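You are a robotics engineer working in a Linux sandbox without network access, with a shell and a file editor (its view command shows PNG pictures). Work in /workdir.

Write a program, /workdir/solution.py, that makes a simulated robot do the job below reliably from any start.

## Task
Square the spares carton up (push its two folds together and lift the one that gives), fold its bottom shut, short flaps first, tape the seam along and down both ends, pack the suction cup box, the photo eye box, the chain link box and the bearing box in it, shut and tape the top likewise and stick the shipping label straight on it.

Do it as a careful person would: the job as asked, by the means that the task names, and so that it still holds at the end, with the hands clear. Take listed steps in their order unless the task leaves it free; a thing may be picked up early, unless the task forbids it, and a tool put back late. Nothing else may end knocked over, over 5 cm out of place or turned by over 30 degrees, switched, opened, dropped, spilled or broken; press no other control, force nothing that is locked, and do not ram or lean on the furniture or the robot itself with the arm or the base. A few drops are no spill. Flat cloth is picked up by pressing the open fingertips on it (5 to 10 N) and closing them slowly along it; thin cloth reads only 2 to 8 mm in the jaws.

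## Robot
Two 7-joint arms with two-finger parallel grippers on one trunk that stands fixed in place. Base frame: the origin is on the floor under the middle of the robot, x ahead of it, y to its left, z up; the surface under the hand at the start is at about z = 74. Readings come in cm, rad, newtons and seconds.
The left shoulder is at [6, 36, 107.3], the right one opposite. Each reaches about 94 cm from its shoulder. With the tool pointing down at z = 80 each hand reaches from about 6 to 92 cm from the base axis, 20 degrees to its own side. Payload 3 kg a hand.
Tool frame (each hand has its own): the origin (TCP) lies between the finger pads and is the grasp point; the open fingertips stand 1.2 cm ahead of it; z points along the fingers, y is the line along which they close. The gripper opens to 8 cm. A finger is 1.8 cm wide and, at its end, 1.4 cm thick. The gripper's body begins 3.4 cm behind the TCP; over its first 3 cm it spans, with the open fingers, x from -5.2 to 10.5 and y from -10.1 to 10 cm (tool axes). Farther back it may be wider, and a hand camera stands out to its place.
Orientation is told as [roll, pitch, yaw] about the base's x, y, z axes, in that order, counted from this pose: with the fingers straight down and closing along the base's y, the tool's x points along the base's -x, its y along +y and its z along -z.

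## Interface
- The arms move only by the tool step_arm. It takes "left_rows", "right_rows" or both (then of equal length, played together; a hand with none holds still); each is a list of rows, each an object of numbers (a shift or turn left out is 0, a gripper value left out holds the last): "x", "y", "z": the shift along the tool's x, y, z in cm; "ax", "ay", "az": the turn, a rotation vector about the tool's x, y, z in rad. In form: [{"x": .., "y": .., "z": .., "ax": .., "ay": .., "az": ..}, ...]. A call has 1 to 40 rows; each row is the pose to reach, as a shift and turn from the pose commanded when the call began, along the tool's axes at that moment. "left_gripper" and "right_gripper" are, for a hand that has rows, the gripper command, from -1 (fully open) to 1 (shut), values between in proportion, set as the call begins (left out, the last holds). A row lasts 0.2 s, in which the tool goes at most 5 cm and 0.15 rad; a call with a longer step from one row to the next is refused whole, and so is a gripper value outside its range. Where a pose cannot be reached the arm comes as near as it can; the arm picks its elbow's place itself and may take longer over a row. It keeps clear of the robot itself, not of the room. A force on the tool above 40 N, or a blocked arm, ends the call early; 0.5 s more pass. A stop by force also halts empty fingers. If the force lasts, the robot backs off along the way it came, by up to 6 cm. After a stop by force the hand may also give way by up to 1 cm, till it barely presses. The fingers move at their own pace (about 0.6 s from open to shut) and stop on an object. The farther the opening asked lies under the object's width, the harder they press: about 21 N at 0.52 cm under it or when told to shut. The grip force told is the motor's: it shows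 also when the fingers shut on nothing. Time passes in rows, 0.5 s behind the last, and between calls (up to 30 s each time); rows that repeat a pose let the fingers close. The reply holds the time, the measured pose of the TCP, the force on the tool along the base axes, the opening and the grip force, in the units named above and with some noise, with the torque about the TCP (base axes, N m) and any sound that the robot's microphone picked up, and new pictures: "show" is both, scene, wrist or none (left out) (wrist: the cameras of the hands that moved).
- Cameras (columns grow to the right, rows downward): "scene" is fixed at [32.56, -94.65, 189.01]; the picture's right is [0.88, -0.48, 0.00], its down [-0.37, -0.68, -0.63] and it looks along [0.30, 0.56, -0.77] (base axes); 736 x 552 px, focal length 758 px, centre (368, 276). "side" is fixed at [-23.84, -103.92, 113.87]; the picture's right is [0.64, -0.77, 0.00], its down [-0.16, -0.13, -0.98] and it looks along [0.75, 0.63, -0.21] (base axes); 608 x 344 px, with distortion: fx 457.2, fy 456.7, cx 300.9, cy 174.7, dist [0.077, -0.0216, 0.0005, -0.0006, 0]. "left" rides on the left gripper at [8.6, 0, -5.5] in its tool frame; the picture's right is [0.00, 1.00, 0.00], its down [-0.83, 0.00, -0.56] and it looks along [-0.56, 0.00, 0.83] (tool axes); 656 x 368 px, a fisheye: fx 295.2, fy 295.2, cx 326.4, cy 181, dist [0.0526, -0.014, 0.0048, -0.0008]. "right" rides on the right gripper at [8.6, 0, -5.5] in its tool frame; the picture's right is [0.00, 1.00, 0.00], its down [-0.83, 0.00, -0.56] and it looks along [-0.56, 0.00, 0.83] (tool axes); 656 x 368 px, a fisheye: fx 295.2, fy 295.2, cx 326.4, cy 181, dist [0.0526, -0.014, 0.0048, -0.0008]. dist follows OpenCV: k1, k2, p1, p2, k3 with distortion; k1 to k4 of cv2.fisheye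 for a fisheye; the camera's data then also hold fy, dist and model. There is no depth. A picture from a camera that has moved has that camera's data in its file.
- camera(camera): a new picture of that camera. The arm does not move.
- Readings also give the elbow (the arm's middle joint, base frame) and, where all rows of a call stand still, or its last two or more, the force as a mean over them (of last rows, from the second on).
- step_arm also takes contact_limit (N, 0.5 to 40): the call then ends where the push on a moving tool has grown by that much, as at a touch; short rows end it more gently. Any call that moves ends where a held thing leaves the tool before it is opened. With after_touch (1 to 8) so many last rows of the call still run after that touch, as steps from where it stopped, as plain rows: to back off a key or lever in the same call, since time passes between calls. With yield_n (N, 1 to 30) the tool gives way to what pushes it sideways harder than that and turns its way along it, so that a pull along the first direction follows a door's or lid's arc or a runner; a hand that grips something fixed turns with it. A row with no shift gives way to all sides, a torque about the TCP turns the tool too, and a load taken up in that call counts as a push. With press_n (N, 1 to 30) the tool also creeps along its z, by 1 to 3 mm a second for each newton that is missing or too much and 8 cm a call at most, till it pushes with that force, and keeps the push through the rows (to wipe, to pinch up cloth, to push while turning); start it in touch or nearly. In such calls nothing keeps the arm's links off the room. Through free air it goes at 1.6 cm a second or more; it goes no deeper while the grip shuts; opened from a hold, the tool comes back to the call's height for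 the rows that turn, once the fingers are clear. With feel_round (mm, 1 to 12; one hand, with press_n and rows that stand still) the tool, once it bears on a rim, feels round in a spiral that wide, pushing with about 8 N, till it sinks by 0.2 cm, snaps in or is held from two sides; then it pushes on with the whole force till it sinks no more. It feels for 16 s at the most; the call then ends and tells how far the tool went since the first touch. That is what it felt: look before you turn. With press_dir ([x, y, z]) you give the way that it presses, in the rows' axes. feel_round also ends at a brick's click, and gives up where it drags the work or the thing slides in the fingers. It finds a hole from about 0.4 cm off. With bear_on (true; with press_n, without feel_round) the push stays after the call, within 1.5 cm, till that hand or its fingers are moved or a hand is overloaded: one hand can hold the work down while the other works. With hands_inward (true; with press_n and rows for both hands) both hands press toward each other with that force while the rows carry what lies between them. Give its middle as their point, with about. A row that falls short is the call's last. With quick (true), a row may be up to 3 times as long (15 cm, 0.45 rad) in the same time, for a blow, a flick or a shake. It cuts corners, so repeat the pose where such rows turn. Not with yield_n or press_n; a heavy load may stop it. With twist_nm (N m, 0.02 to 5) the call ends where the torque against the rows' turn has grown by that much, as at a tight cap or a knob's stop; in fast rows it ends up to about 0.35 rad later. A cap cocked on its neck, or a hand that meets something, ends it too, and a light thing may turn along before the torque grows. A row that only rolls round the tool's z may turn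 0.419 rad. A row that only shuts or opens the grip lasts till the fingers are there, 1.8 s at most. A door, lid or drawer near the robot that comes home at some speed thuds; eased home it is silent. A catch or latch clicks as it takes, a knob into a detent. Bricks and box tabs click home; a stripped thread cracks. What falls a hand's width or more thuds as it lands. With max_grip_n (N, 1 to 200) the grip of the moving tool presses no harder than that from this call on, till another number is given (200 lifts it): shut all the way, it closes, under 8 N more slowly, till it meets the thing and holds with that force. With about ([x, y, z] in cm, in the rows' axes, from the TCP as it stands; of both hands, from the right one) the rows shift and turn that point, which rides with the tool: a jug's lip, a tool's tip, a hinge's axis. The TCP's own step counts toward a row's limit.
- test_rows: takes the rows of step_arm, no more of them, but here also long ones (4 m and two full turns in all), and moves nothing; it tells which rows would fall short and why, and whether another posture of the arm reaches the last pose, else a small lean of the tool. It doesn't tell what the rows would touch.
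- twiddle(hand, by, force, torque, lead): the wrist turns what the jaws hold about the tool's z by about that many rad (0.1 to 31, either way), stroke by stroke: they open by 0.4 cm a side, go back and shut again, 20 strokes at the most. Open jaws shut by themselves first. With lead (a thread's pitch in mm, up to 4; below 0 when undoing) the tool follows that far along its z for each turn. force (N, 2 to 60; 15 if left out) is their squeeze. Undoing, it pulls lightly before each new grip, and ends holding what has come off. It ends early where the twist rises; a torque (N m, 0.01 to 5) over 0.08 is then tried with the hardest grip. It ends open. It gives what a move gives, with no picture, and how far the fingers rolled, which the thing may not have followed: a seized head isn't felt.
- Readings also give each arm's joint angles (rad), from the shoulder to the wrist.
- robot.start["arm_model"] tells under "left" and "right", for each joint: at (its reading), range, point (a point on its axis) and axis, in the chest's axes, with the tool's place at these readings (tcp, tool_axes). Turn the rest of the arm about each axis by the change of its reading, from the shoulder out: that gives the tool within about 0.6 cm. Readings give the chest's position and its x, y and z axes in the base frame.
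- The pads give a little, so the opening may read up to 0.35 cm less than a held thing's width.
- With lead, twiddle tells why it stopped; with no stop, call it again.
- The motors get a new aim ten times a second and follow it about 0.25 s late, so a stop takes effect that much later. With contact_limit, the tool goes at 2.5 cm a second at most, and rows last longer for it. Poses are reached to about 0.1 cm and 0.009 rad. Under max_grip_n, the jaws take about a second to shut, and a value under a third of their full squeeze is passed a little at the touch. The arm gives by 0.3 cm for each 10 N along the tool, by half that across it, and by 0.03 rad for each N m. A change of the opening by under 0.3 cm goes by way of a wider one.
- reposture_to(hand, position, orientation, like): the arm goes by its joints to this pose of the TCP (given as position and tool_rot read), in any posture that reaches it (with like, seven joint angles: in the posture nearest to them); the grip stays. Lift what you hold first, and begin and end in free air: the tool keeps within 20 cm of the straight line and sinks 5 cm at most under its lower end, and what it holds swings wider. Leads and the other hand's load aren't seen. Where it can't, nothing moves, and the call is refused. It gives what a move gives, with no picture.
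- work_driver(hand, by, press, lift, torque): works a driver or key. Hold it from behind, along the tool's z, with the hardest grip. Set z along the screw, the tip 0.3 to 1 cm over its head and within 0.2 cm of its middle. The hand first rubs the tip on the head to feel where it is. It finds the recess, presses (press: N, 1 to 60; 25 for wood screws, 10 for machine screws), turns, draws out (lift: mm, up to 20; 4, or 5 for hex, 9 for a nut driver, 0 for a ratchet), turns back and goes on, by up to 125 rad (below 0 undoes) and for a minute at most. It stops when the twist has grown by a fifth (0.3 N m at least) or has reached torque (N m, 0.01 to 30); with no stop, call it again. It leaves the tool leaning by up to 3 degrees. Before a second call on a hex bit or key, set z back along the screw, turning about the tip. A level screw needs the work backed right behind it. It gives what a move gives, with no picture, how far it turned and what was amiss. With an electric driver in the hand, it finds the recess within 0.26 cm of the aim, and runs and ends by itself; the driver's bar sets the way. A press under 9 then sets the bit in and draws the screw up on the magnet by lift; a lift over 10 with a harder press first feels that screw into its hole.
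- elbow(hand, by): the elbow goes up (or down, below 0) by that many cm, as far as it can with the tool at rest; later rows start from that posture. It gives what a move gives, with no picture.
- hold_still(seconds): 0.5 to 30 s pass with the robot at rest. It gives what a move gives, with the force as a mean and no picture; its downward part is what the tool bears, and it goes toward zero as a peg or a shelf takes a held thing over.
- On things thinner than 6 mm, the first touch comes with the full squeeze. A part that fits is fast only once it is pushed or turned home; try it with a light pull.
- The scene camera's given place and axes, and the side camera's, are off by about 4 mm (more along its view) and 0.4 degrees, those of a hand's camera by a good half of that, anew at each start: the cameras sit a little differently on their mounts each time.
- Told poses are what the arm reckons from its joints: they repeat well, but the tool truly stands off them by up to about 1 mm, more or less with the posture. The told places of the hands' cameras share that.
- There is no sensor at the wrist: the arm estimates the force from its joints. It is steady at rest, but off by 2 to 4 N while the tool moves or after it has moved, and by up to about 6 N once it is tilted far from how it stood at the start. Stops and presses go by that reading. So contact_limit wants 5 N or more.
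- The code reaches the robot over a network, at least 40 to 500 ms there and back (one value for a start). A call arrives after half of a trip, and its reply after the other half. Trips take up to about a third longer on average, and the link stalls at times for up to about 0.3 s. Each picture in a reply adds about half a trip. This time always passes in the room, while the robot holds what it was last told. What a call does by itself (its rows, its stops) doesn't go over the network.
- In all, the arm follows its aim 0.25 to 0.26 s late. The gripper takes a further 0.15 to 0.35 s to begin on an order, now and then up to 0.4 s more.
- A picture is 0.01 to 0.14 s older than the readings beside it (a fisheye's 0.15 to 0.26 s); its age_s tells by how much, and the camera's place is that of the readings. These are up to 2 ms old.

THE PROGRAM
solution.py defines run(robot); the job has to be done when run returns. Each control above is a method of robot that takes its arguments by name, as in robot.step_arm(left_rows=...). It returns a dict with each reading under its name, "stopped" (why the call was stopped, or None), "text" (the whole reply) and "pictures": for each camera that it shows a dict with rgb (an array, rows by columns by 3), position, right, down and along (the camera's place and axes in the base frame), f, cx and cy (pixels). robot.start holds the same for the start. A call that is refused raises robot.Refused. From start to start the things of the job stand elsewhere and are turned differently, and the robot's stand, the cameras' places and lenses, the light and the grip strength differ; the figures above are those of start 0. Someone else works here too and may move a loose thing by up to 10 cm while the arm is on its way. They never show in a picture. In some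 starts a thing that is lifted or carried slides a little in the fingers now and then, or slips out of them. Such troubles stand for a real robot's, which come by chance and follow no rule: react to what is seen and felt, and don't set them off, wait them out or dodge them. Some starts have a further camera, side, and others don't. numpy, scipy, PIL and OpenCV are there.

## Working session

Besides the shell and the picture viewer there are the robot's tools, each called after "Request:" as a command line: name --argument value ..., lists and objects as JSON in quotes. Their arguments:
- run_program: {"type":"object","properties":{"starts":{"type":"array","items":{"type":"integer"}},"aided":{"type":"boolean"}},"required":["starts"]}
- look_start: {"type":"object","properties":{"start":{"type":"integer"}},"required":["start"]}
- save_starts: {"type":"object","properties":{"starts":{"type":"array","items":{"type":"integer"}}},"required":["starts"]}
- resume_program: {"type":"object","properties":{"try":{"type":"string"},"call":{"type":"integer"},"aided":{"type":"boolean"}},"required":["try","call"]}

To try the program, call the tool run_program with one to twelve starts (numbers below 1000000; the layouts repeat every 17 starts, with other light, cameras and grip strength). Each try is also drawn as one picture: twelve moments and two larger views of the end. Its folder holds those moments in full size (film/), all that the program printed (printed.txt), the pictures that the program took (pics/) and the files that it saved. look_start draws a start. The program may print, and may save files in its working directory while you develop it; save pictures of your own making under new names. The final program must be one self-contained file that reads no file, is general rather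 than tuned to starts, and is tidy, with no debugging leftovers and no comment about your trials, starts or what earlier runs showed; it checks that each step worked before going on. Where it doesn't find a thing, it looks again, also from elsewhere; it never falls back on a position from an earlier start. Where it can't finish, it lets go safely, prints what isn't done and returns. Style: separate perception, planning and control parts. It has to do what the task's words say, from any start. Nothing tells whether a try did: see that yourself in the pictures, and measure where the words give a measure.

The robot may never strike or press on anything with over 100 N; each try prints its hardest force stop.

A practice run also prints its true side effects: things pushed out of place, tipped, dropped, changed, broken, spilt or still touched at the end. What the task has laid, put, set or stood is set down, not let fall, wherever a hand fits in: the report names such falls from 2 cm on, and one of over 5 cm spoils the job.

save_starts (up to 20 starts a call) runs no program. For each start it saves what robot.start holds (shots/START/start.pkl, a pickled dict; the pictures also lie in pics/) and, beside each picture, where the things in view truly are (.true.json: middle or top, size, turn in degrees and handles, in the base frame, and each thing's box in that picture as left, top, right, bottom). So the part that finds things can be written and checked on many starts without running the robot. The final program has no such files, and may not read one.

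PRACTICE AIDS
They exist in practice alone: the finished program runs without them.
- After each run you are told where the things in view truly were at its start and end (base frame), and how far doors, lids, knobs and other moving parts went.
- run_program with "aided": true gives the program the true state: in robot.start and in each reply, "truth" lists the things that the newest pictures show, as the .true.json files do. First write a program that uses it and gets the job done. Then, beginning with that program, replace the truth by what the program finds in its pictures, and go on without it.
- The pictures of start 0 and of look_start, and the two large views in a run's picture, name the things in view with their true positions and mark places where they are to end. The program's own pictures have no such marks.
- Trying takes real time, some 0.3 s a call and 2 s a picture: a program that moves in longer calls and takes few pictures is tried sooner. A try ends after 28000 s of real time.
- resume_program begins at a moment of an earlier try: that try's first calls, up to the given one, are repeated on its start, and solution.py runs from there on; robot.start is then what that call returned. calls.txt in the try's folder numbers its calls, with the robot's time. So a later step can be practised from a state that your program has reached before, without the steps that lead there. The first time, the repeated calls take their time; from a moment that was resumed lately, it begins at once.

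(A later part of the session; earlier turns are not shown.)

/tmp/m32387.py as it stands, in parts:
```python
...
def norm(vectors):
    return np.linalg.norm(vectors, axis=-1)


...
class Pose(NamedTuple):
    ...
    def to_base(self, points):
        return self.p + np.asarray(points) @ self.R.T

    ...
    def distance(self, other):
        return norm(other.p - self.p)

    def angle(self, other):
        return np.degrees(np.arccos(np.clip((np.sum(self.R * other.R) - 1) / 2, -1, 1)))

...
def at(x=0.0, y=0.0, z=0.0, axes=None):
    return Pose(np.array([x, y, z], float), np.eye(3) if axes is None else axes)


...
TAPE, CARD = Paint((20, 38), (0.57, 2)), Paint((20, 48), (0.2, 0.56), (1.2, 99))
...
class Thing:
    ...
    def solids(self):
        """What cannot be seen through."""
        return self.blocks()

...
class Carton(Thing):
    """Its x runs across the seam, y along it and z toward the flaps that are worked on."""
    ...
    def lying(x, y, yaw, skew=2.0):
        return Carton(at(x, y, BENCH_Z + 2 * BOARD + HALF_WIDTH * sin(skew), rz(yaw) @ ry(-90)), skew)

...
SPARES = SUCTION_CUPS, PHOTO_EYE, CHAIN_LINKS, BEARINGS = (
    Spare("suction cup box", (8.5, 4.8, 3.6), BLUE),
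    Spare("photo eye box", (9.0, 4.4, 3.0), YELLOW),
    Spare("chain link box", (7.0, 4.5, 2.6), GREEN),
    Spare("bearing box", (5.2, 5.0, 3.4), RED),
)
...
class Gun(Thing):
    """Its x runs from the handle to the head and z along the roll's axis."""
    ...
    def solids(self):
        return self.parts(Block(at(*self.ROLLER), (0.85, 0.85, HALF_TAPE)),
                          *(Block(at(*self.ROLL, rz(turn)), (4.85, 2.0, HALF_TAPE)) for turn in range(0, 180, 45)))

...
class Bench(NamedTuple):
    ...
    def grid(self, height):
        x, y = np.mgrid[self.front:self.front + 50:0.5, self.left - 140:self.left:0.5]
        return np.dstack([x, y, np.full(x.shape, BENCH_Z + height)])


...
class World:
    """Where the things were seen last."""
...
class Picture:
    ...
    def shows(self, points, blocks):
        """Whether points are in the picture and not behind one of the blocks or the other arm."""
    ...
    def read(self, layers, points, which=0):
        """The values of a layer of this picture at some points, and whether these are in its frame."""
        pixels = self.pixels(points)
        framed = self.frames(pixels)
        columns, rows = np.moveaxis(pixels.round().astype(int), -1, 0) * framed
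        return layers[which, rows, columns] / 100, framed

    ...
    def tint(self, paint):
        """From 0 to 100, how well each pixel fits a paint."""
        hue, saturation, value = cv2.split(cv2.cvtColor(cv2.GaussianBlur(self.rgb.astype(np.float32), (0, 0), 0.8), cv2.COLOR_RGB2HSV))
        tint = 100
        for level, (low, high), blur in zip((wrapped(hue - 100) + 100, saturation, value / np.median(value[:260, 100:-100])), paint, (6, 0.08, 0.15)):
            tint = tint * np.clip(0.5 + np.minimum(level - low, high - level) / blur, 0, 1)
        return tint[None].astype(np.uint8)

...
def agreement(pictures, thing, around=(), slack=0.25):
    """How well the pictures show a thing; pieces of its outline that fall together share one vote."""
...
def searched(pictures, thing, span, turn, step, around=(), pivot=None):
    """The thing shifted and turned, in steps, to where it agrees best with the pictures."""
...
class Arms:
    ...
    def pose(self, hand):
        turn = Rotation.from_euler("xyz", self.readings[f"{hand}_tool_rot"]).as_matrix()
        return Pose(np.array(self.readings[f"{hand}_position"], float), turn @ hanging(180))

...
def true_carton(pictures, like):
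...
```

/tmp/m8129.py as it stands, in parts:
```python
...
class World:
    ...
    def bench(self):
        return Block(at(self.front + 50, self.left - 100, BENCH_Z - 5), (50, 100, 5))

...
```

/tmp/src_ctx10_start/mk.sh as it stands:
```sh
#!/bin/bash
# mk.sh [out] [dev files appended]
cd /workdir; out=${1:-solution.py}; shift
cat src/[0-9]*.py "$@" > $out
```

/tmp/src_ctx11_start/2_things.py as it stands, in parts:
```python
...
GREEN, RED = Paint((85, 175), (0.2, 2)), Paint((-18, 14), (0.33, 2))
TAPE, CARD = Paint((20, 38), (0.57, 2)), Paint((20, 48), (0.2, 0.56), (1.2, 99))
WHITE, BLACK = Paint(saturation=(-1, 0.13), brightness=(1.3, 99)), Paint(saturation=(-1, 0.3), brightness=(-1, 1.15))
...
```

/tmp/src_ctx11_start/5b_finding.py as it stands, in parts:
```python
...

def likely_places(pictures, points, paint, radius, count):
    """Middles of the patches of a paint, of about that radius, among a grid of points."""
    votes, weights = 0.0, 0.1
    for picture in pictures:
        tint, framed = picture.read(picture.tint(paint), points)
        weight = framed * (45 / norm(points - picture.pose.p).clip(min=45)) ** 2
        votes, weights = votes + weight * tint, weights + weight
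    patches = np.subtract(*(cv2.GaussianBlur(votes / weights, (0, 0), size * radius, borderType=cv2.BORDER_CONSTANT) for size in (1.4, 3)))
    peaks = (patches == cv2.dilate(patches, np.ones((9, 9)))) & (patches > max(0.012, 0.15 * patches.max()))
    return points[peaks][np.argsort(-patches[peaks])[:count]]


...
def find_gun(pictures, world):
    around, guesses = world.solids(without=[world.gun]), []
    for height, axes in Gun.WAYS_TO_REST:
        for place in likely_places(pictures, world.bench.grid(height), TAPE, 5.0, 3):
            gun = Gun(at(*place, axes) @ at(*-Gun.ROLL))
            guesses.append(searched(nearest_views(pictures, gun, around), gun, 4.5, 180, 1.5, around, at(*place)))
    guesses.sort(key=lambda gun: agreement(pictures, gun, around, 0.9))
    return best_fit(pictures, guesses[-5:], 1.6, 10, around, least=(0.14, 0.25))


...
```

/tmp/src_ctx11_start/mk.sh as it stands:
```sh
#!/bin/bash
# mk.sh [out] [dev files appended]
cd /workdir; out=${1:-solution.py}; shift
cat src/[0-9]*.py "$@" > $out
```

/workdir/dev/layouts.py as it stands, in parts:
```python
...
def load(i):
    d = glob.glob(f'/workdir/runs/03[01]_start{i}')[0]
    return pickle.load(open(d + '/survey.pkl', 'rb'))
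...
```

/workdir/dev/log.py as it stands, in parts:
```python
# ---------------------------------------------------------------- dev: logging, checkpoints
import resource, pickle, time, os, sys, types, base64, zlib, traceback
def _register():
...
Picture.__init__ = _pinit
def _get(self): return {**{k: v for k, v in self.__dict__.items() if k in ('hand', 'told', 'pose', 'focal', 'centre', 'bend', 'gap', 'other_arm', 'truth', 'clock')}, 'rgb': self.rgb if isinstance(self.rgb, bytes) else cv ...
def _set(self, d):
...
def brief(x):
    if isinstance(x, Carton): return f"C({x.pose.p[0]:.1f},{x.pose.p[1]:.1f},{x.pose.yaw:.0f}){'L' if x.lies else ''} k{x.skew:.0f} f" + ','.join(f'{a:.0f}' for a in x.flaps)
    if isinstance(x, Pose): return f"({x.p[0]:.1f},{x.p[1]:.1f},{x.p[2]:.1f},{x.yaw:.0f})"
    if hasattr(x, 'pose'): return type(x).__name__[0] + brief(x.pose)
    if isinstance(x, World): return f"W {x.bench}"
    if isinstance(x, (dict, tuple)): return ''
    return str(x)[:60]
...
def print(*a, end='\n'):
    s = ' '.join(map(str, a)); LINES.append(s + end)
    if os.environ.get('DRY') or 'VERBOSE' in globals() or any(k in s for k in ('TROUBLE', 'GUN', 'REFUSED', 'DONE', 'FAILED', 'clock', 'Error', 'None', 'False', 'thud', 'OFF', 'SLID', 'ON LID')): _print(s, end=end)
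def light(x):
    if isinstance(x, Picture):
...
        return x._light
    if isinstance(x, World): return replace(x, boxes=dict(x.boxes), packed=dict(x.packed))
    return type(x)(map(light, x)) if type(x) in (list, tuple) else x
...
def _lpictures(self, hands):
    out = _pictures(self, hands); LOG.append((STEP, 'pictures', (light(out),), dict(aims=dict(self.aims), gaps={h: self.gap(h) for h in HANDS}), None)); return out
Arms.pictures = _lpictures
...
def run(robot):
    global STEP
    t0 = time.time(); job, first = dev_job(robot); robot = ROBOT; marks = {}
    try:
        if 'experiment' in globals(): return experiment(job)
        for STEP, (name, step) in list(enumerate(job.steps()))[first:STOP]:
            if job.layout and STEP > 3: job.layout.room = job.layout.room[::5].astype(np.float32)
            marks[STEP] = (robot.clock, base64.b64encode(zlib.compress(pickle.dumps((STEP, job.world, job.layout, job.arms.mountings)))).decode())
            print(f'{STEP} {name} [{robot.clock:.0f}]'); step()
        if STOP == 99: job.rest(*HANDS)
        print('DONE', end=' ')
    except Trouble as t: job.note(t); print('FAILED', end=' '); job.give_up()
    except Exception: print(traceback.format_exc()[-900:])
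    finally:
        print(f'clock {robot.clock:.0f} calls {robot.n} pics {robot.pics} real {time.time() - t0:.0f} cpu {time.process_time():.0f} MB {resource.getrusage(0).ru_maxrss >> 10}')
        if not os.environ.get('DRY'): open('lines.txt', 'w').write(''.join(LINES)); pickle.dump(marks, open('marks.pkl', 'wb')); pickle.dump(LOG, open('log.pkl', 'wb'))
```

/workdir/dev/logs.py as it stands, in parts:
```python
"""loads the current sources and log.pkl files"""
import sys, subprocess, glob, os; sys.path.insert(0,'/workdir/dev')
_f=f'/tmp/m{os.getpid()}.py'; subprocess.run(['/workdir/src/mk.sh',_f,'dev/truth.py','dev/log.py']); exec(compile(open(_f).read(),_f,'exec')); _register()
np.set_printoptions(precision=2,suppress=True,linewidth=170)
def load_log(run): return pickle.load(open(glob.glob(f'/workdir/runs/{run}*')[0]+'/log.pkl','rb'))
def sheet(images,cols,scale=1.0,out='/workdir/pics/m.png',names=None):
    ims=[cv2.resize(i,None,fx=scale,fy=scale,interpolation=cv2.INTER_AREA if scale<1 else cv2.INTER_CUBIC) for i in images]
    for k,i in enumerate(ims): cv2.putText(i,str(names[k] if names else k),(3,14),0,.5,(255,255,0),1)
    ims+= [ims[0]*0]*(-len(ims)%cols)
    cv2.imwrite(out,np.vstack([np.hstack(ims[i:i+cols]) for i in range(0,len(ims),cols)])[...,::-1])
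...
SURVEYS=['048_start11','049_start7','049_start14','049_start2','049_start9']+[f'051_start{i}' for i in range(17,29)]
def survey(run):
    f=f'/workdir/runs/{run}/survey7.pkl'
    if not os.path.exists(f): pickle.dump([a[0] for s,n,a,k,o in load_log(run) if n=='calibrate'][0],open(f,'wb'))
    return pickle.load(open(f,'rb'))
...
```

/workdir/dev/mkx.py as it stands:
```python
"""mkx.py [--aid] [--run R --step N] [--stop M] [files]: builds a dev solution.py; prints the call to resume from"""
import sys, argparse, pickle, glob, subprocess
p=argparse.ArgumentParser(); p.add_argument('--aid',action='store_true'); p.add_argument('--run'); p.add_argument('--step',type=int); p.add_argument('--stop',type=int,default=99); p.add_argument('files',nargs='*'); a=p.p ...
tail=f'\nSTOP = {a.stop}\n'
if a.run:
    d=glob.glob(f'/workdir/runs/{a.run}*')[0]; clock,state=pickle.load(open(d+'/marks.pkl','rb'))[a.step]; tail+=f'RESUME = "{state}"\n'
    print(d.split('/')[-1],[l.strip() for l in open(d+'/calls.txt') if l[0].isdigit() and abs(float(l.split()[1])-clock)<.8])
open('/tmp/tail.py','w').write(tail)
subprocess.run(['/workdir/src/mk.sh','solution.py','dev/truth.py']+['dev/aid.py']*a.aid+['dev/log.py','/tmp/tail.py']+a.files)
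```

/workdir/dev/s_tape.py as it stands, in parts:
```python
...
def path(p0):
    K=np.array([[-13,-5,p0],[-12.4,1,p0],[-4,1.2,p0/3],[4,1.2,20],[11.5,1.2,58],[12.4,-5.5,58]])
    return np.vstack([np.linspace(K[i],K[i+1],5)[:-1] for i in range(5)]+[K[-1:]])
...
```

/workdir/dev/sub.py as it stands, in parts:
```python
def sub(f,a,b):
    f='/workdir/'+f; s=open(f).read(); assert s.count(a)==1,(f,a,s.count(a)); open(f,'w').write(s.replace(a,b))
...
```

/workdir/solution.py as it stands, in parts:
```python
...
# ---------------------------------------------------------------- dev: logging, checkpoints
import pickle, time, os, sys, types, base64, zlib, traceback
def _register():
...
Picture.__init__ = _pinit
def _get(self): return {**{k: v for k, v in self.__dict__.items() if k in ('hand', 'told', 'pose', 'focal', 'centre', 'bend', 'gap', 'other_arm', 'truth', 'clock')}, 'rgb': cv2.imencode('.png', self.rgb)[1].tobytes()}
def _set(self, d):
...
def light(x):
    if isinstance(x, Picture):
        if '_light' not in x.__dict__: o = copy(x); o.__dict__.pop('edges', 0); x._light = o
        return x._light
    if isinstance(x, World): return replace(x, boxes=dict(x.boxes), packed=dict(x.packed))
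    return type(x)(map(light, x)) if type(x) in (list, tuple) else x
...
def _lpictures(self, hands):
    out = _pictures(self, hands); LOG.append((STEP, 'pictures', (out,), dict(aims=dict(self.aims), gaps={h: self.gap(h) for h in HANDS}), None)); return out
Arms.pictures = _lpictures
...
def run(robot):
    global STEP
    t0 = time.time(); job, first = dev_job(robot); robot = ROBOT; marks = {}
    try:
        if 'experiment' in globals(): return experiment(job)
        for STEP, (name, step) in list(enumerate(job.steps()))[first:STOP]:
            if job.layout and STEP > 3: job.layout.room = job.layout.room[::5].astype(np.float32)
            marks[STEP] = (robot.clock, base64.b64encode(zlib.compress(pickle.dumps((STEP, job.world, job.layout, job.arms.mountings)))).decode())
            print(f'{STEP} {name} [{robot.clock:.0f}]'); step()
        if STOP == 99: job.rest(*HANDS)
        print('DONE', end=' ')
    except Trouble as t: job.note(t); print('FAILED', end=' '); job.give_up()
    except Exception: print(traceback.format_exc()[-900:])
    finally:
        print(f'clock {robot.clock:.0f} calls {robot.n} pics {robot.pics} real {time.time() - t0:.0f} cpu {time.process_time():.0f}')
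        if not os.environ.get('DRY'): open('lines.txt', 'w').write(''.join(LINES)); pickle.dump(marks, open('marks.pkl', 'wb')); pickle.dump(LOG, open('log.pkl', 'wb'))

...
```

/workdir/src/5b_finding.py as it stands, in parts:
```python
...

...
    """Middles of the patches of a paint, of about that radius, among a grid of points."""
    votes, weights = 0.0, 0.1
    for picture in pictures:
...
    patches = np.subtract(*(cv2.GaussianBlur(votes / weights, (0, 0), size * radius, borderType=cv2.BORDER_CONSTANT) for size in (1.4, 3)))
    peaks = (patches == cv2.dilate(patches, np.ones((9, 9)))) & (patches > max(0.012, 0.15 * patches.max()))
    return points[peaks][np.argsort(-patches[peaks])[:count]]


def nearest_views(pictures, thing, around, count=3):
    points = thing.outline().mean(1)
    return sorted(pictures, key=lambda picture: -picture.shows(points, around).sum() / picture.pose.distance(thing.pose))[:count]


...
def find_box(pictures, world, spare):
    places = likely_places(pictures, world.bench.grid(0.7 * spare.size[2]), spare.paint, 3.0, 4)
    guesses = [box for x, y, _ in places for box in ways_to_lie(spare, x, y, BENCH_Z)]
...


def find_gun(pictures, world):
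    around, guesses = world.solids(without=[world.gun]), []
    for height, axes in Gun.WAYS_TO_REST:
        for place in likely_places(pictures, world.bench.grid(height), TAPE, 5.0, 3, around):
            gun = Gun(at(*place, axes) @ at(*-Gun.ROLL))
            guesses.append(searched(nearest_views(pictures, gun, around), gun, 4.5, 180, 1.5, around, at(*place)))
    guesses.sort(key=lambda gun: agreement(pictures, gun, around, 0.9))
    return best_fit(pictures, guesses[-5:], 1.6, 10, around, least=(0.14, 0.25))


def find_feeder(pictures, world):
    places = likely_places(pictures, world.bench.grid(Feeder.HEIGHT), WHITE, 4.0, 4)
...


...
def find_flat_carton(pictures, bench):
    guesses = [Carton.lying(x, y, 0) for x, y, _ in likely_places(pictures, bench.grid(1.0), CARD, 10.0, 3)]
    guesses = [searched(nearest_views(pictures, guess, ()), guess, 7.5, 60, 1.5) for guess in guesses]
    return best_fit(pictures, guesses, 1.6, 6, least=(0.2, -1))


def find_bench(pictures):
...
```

```bash
cd /workdir; cat > /tmp/e2.py <<'E'
import sys; sys.path.insert(0,'/workdir/dev')
from sub import *
f='src/5b_finding.py'
sub(f,'def likely_places(pictures, points, paint, radius, count):','def likely_places(pictures, points, paint, radius, count, around=()):')
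sub(f,'''        tint, framed = picture.read(picture.tint(paint), points)
        weight = framed * (45 / norm(points - picture.pose.p).clip(min=45)) ** 2
        votes, weights = votes + weight * tint, weights + weight
''','''        weight = picture.shows(points, around) * (45 / norm(points - picture.pose.p).clip(min=45)) ** 2
        votes, weights = votes + weight * picture.read(picture.tint(paint), points)[0], weights + weight
''')
sub(f,'likely_places(pictures, world.bench.grid(height), TAPE, 5.0, 3)','likely_places(pictures, world.bench.grid(height), TAPE, 5.0, 3, around)')
f='dev/log.py'
sub(f,'''        if '_light' not in x.__dict__: o = copy(x); o.__dict__.pop('edges', 0); x._light = o
''','''        if '_light' not in x.__dict__: o = copy(x); o.__dict__.pop('edges', 0); o.rgb = cv2.imencode('.png', x.rgb)[1].tobytes(); x._light = o
''')
sub(f,"'rgb': cv2.imencode('.png', self.rgb)[1].tobytes()}","'rgb': self.rgb if isinstance(self.rgb, bytes) else cv2.imencode('.png', self.rgb)[1].tobytes()}")
sub(f,"LOG.append((STEP, 'pictures', (out,),","LOG.append((STEP, 'pictures', (light(out),),")
sub(f,"cpu {time.process_time():.0f}')","cpu {time.process_time():.0f} MB {resource.getrusage(0).ru_maxrss >> 10}')")
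sub(f,"import pickle, time,","import resource, pickle, time,")
E
python3 /tmp/e2.py; cat > /tmp/a3.py <<'E'
exec(open('/workdir/dev/logs.py').read())
for f in sorted(glob.glob('/tmp/gun_055*')):
    (P,w),g=pickle.load(open(f,'rb')); t=time.time()
    print(g.pose.to_base(Gun.ROLL),likely_places(P,w.bench.grid(2.9),TAPE,5.0,8,w.solids(without=[w.gun]))[:,:2].tolist(),brief(find_gun(P,w)),brief(g),round(time.time()-t))
print('MB',resource.getrusage(0).ru_maxrss>>10)
L=load_log('054_start48'); W=[(a[0],o) for s,n,a,k,o in L if n=='find_world']
P,w=W[0][0],W[1][1]
v=World(find_bench(P)); print(v.bench,w.bench)
for n,f in (('carton',lambda:find_flat_carton(P,v.bench)),('feeder',lambda:find_feeder(P,v)),('gun',lambda:find_gun(P,v))):
    setattr(v,n,f()); print(brief(getattr(v,n)),brief(getattr(w,n)),agreement(P,getattr(w,n),w.solids(without=[getattr(w,n)])))
for s in SPARES: v.boxes[s]=find_box(P,v,s); print(s.name,brief(v.boxes[s]),brief(w.boxes[s]),agreement(P,w.boxes[s],w.solids(without=[w.boxes[s]])))
sheet([p.rgb[::-1,::-1].copy() for p in P[:6]],2,0.7)
E
OMP_NUM_THREADS=1 python3 /tmp/a3.py
```

```text
[ 89.3  -31.68  76.9 ] [[83.25, -34.0]] G(91.7,-28.9,76.9,-145) G(91.7,-28.9,76.9,-145) 4
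[ 88.76 -54.45  76.9 ] [[85.0, -55.0], [98.0, -53.0]] G(86.3,-57.1,76.9,34) G(86.3,-57.2,76.9,34) 7
[ 88.85 -54.32  76.9 ] [[85.0, -55.0], [98.0, -53.0], [72.0, -27.5]] G(86.4,-57.0,76.9,34) G(86.4,-57.1,76.9,34) 7
[ 82.78 -63.39  76.9 ] [[79.5, -63.5], [91.5, -66.0]] G(79.5,-64.8,76.9,10) G(79.4,-64.9,76.9,10) 6
MB 274
Bench(front=np.float64(54.25), left=np.float64(32.75)) Bench(front=np.float64(54.5), left=np.float64(33.0))
None C(70.9,-41.2,14)L k2 f0,0,0,0 Agreement(total=np.float64(358.9953657176156), edges=np.float64(0.43426798987344684), paint=np.float64(0.0))
F(78.0,-5.6,81.5,-5) F(78.0,-5.5,81.5,-5) Agreement(total=np.float64(400.9311666666667), edges=np.float64(0.3411029751099899), paint=np.float64(0.9593558282208589))
G(83.9,-64.1,76.9,7) G(83.8,-64.2,76.9,7) Agreement(total=np.float64(441.8523333333334), edges=np.float64(0.4852631578947369), paint=np.float64(0.8522268907563024))
suction cup box B(72.4,6.8,75.8,14) B(72.5,7.1,75.8,14) Agreement(total=np.float64(184.52888095238097), edges=np.float64(0.3443453220650472), paint=np.float64(0.7561977186311787))
photo eye box B(66.7,-3.5,75.5,-67) B(66.7,-3.5,75.5,-63) Agreement(total=np.float64(162.47876190476188), edges=np.float64(0.3545450872452715), paint=np.float64(0.6360142348754448))
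chain link box B(66.0,14.9,75.3,3) B(66.0,14.9,75.3,2) Agreement(total=np.float64(117.01913492063494), edges=np.float64(0.37163914278898563), paint=np.float64(0.641734693877551))
bearing box B(67.9,-14.0,75.7,54) B(68.0,-13.8,75.7,53) Agreement(total=np.float64(167.1101666666667), edges=np.float64(0.3727986407597804), paint=np.float64(0.7526315789473684))
```

```bash
cd /workdir; cat > /tmp/a3.py <<'E'
exec(open('/workdir/dev/logs.py').read())
L=load_log('054_start48'); W=[(a[0],o) for s,n,a,k,o in L if n=='find_world']
P,w=W[0][0],W[1][1]; pickle.dump(P,open('/workdir/runs/054_start48/survey7.pkl','wb'))
pl=likely_places(P,w.bench.grid(1.0),CARD,10.0,6); print(pl)
for x,y,_ in pl:
    g=Carton.lying(x,y,0); g=searched(nearest_views(P,g,()),g,7.5,60,1.5); print(brief(g),agreement(P,g,(),.9))
sheet([i for p in P[3:7] for i in (p.rgb[::-1,::-1].copy(),np.dstack([p.tint(CARD)[0]*2]*3)[::-1,::-1].copy())],4,0.45)
E
OMP_NUM_THREADS=1 python3 /tmp/a3.py; cat dev/p_survey.py dev/two.sh
```

```text
[[ 65.5 -33.   75. ]
 [ 59.    7.5  75. ]]
C(67.0,-27.0,18)L k2 f0,0,0,0 Agreement(total=np.float64(168.10115187590188), edges=np.float64(0.18161724907175633), paint=np.float64(0.0))
C(59.0,13.5,-0)L k2 f0,0,0,0 Agreement(total=np.float64(55.44065102952604), edges=np.float64(0.0848695560125737), paint=np.float64(0.0))
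exec(open('/workdir/dev/logs.py').read())
def err(f,t):
    if isinstance(f,Box): f=f.turned_like(t)
    return f'{f.pose.distance(t.pose):.2f}/{f.pose.angle(t.pose):.1f}'
for r in SURVEYS[int(sys.argv[1])::2]:
    P=survey(r); t0=time.time(); w=find_world(P); t1=time.time()
    if w is None: print(r,'NONE'); continue
    m,w=calibrated(P,w); pickle.dump((m,w),open(f'/workdir/runs/{r}/cal.pkl','wb'))
    T=[true_carton(P,Carton(at(),2)),true_gun(P),true_label(P)]+[true_box(P,s) for s in SPARES]
    print(r[9:],*map(err,w.things(),T),*(np.r_[x.p,Rotation.from_matrix(x.R).as_rotvec(degrees=True)].round(1) for x in m.values()),f'{t1-t0:.0f}s {time.time()-t1:.0f}s',flush=True)
export OMP_NUM_THREADS=1; cd /workdir; (python3 $1 0 > /tmp/a.txt 2>&1 & python3 $1 1 > /tmp/b.txt 2>&1; wait); cat /tmp/a.txt /tmp/b.txt
```

View /workdir/pics/m.png

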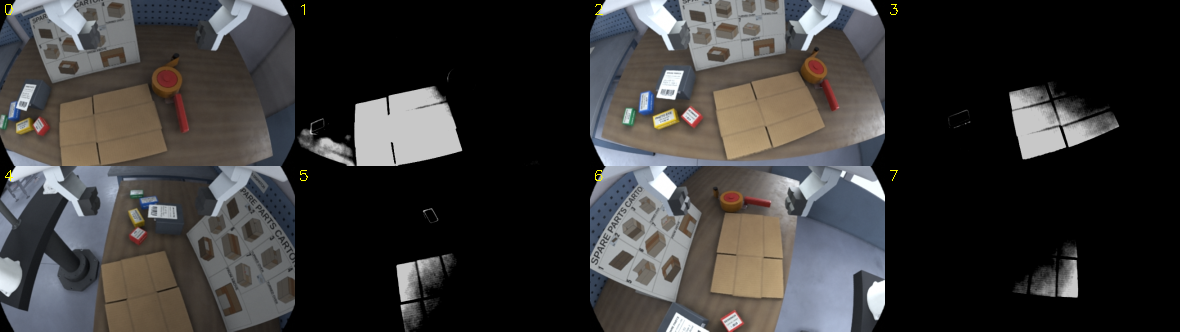

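```bash
cd /workdir; python3 - <<'E'
import sys; sys.path.insert(0,'/workdir/dev')
from sub import *
sub('src/5b_finding.py','guess, 7.5, 60, 1.5)','guess, 15, 60, 1.5)')
sub('src/2_things.py','(0.2, 0.56), (1.2, 99))','(0.2, 0.56), (1.1, 99))')
E
cat > dev/p_flat.py <<'E'
exec(open('/workdir/dev/logs.py').read())
R=SURVEYS+[d.split('/')[-2] for d in sorted(glob.glob('/workdir/runs/05[245]*/log.pkl'))]
for r in R[int(sys.argv[1])::2]:
    f=f'/workdir/runs/{r}/survey7.pkl'
    if not os.path.exists(f): pickle.dump([a[0] for s,n,a,k,o in load_log(r) if n=='find_world'][0],open(f,'wb'))
    P=survey(r); t0=time.time(); c=find_flat_carton(P,find_bench(P)); t=true_carton(P,Carton(at(),2))
    print(r[9:],c and f'{c.pose.distance(t.pose):.1f}/{c.pose.angle(t.pose):.0f}',f'{time.time()-t0:.0f}s',end='; ',flush=True)
E
bash dev/two.sh dev/p_flat.py
```

```text
11 0.1/0 8s; 14 0.2/0 10s; 9 0.2/0 10s; 18 0.2/0 10s; 20 0.3/0 9s; 22 0.2/0 9s; 24 0.6/1 8s; 26 0.2/0 9s; 28 0.1/0 9s; 35 0.2/0 12s; 38 0.3/0 8s; 40 0.3/0 10s; 41 0.0/0 11s; 43 0.2/0 8s; 45 0.1/0 11s; 47 0.3/1 12s; 49 0.3/0 14s; 45 0.1/0 11s; 47 0.2/0 11s; 7 0.1/0 12s; 2 0.2/0 9s; 17 0.1/0 11s; 19 0.2/0 10s; 21 0.4/0 7s; 23 0.2/0 8s; 25 0.1/0 10s; 27 0.4/0 8s; 34 0.3/0 7s; 37 0.2/0 10s; 39 0.3/0 12s; 36 0.3/0 8s; 42 0.2/0 9s; 44 0.1/0 9s; 46 0.2/0 11s; 48 0.1/0 14s; 43 0.1/0 9s; 46 0.2/0 11s; 
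```

```bash
cd /workdir; OMP_NUM_THREADS=1 timeout 400 python3 dev/dry.py 5 2>&1 | tail -1; python3 dev/mkx.py; python3 -c "import solution"
```

```text
DONE clock 1150 calls 723 pics 102 real 53 cpu 52 MB 107
```

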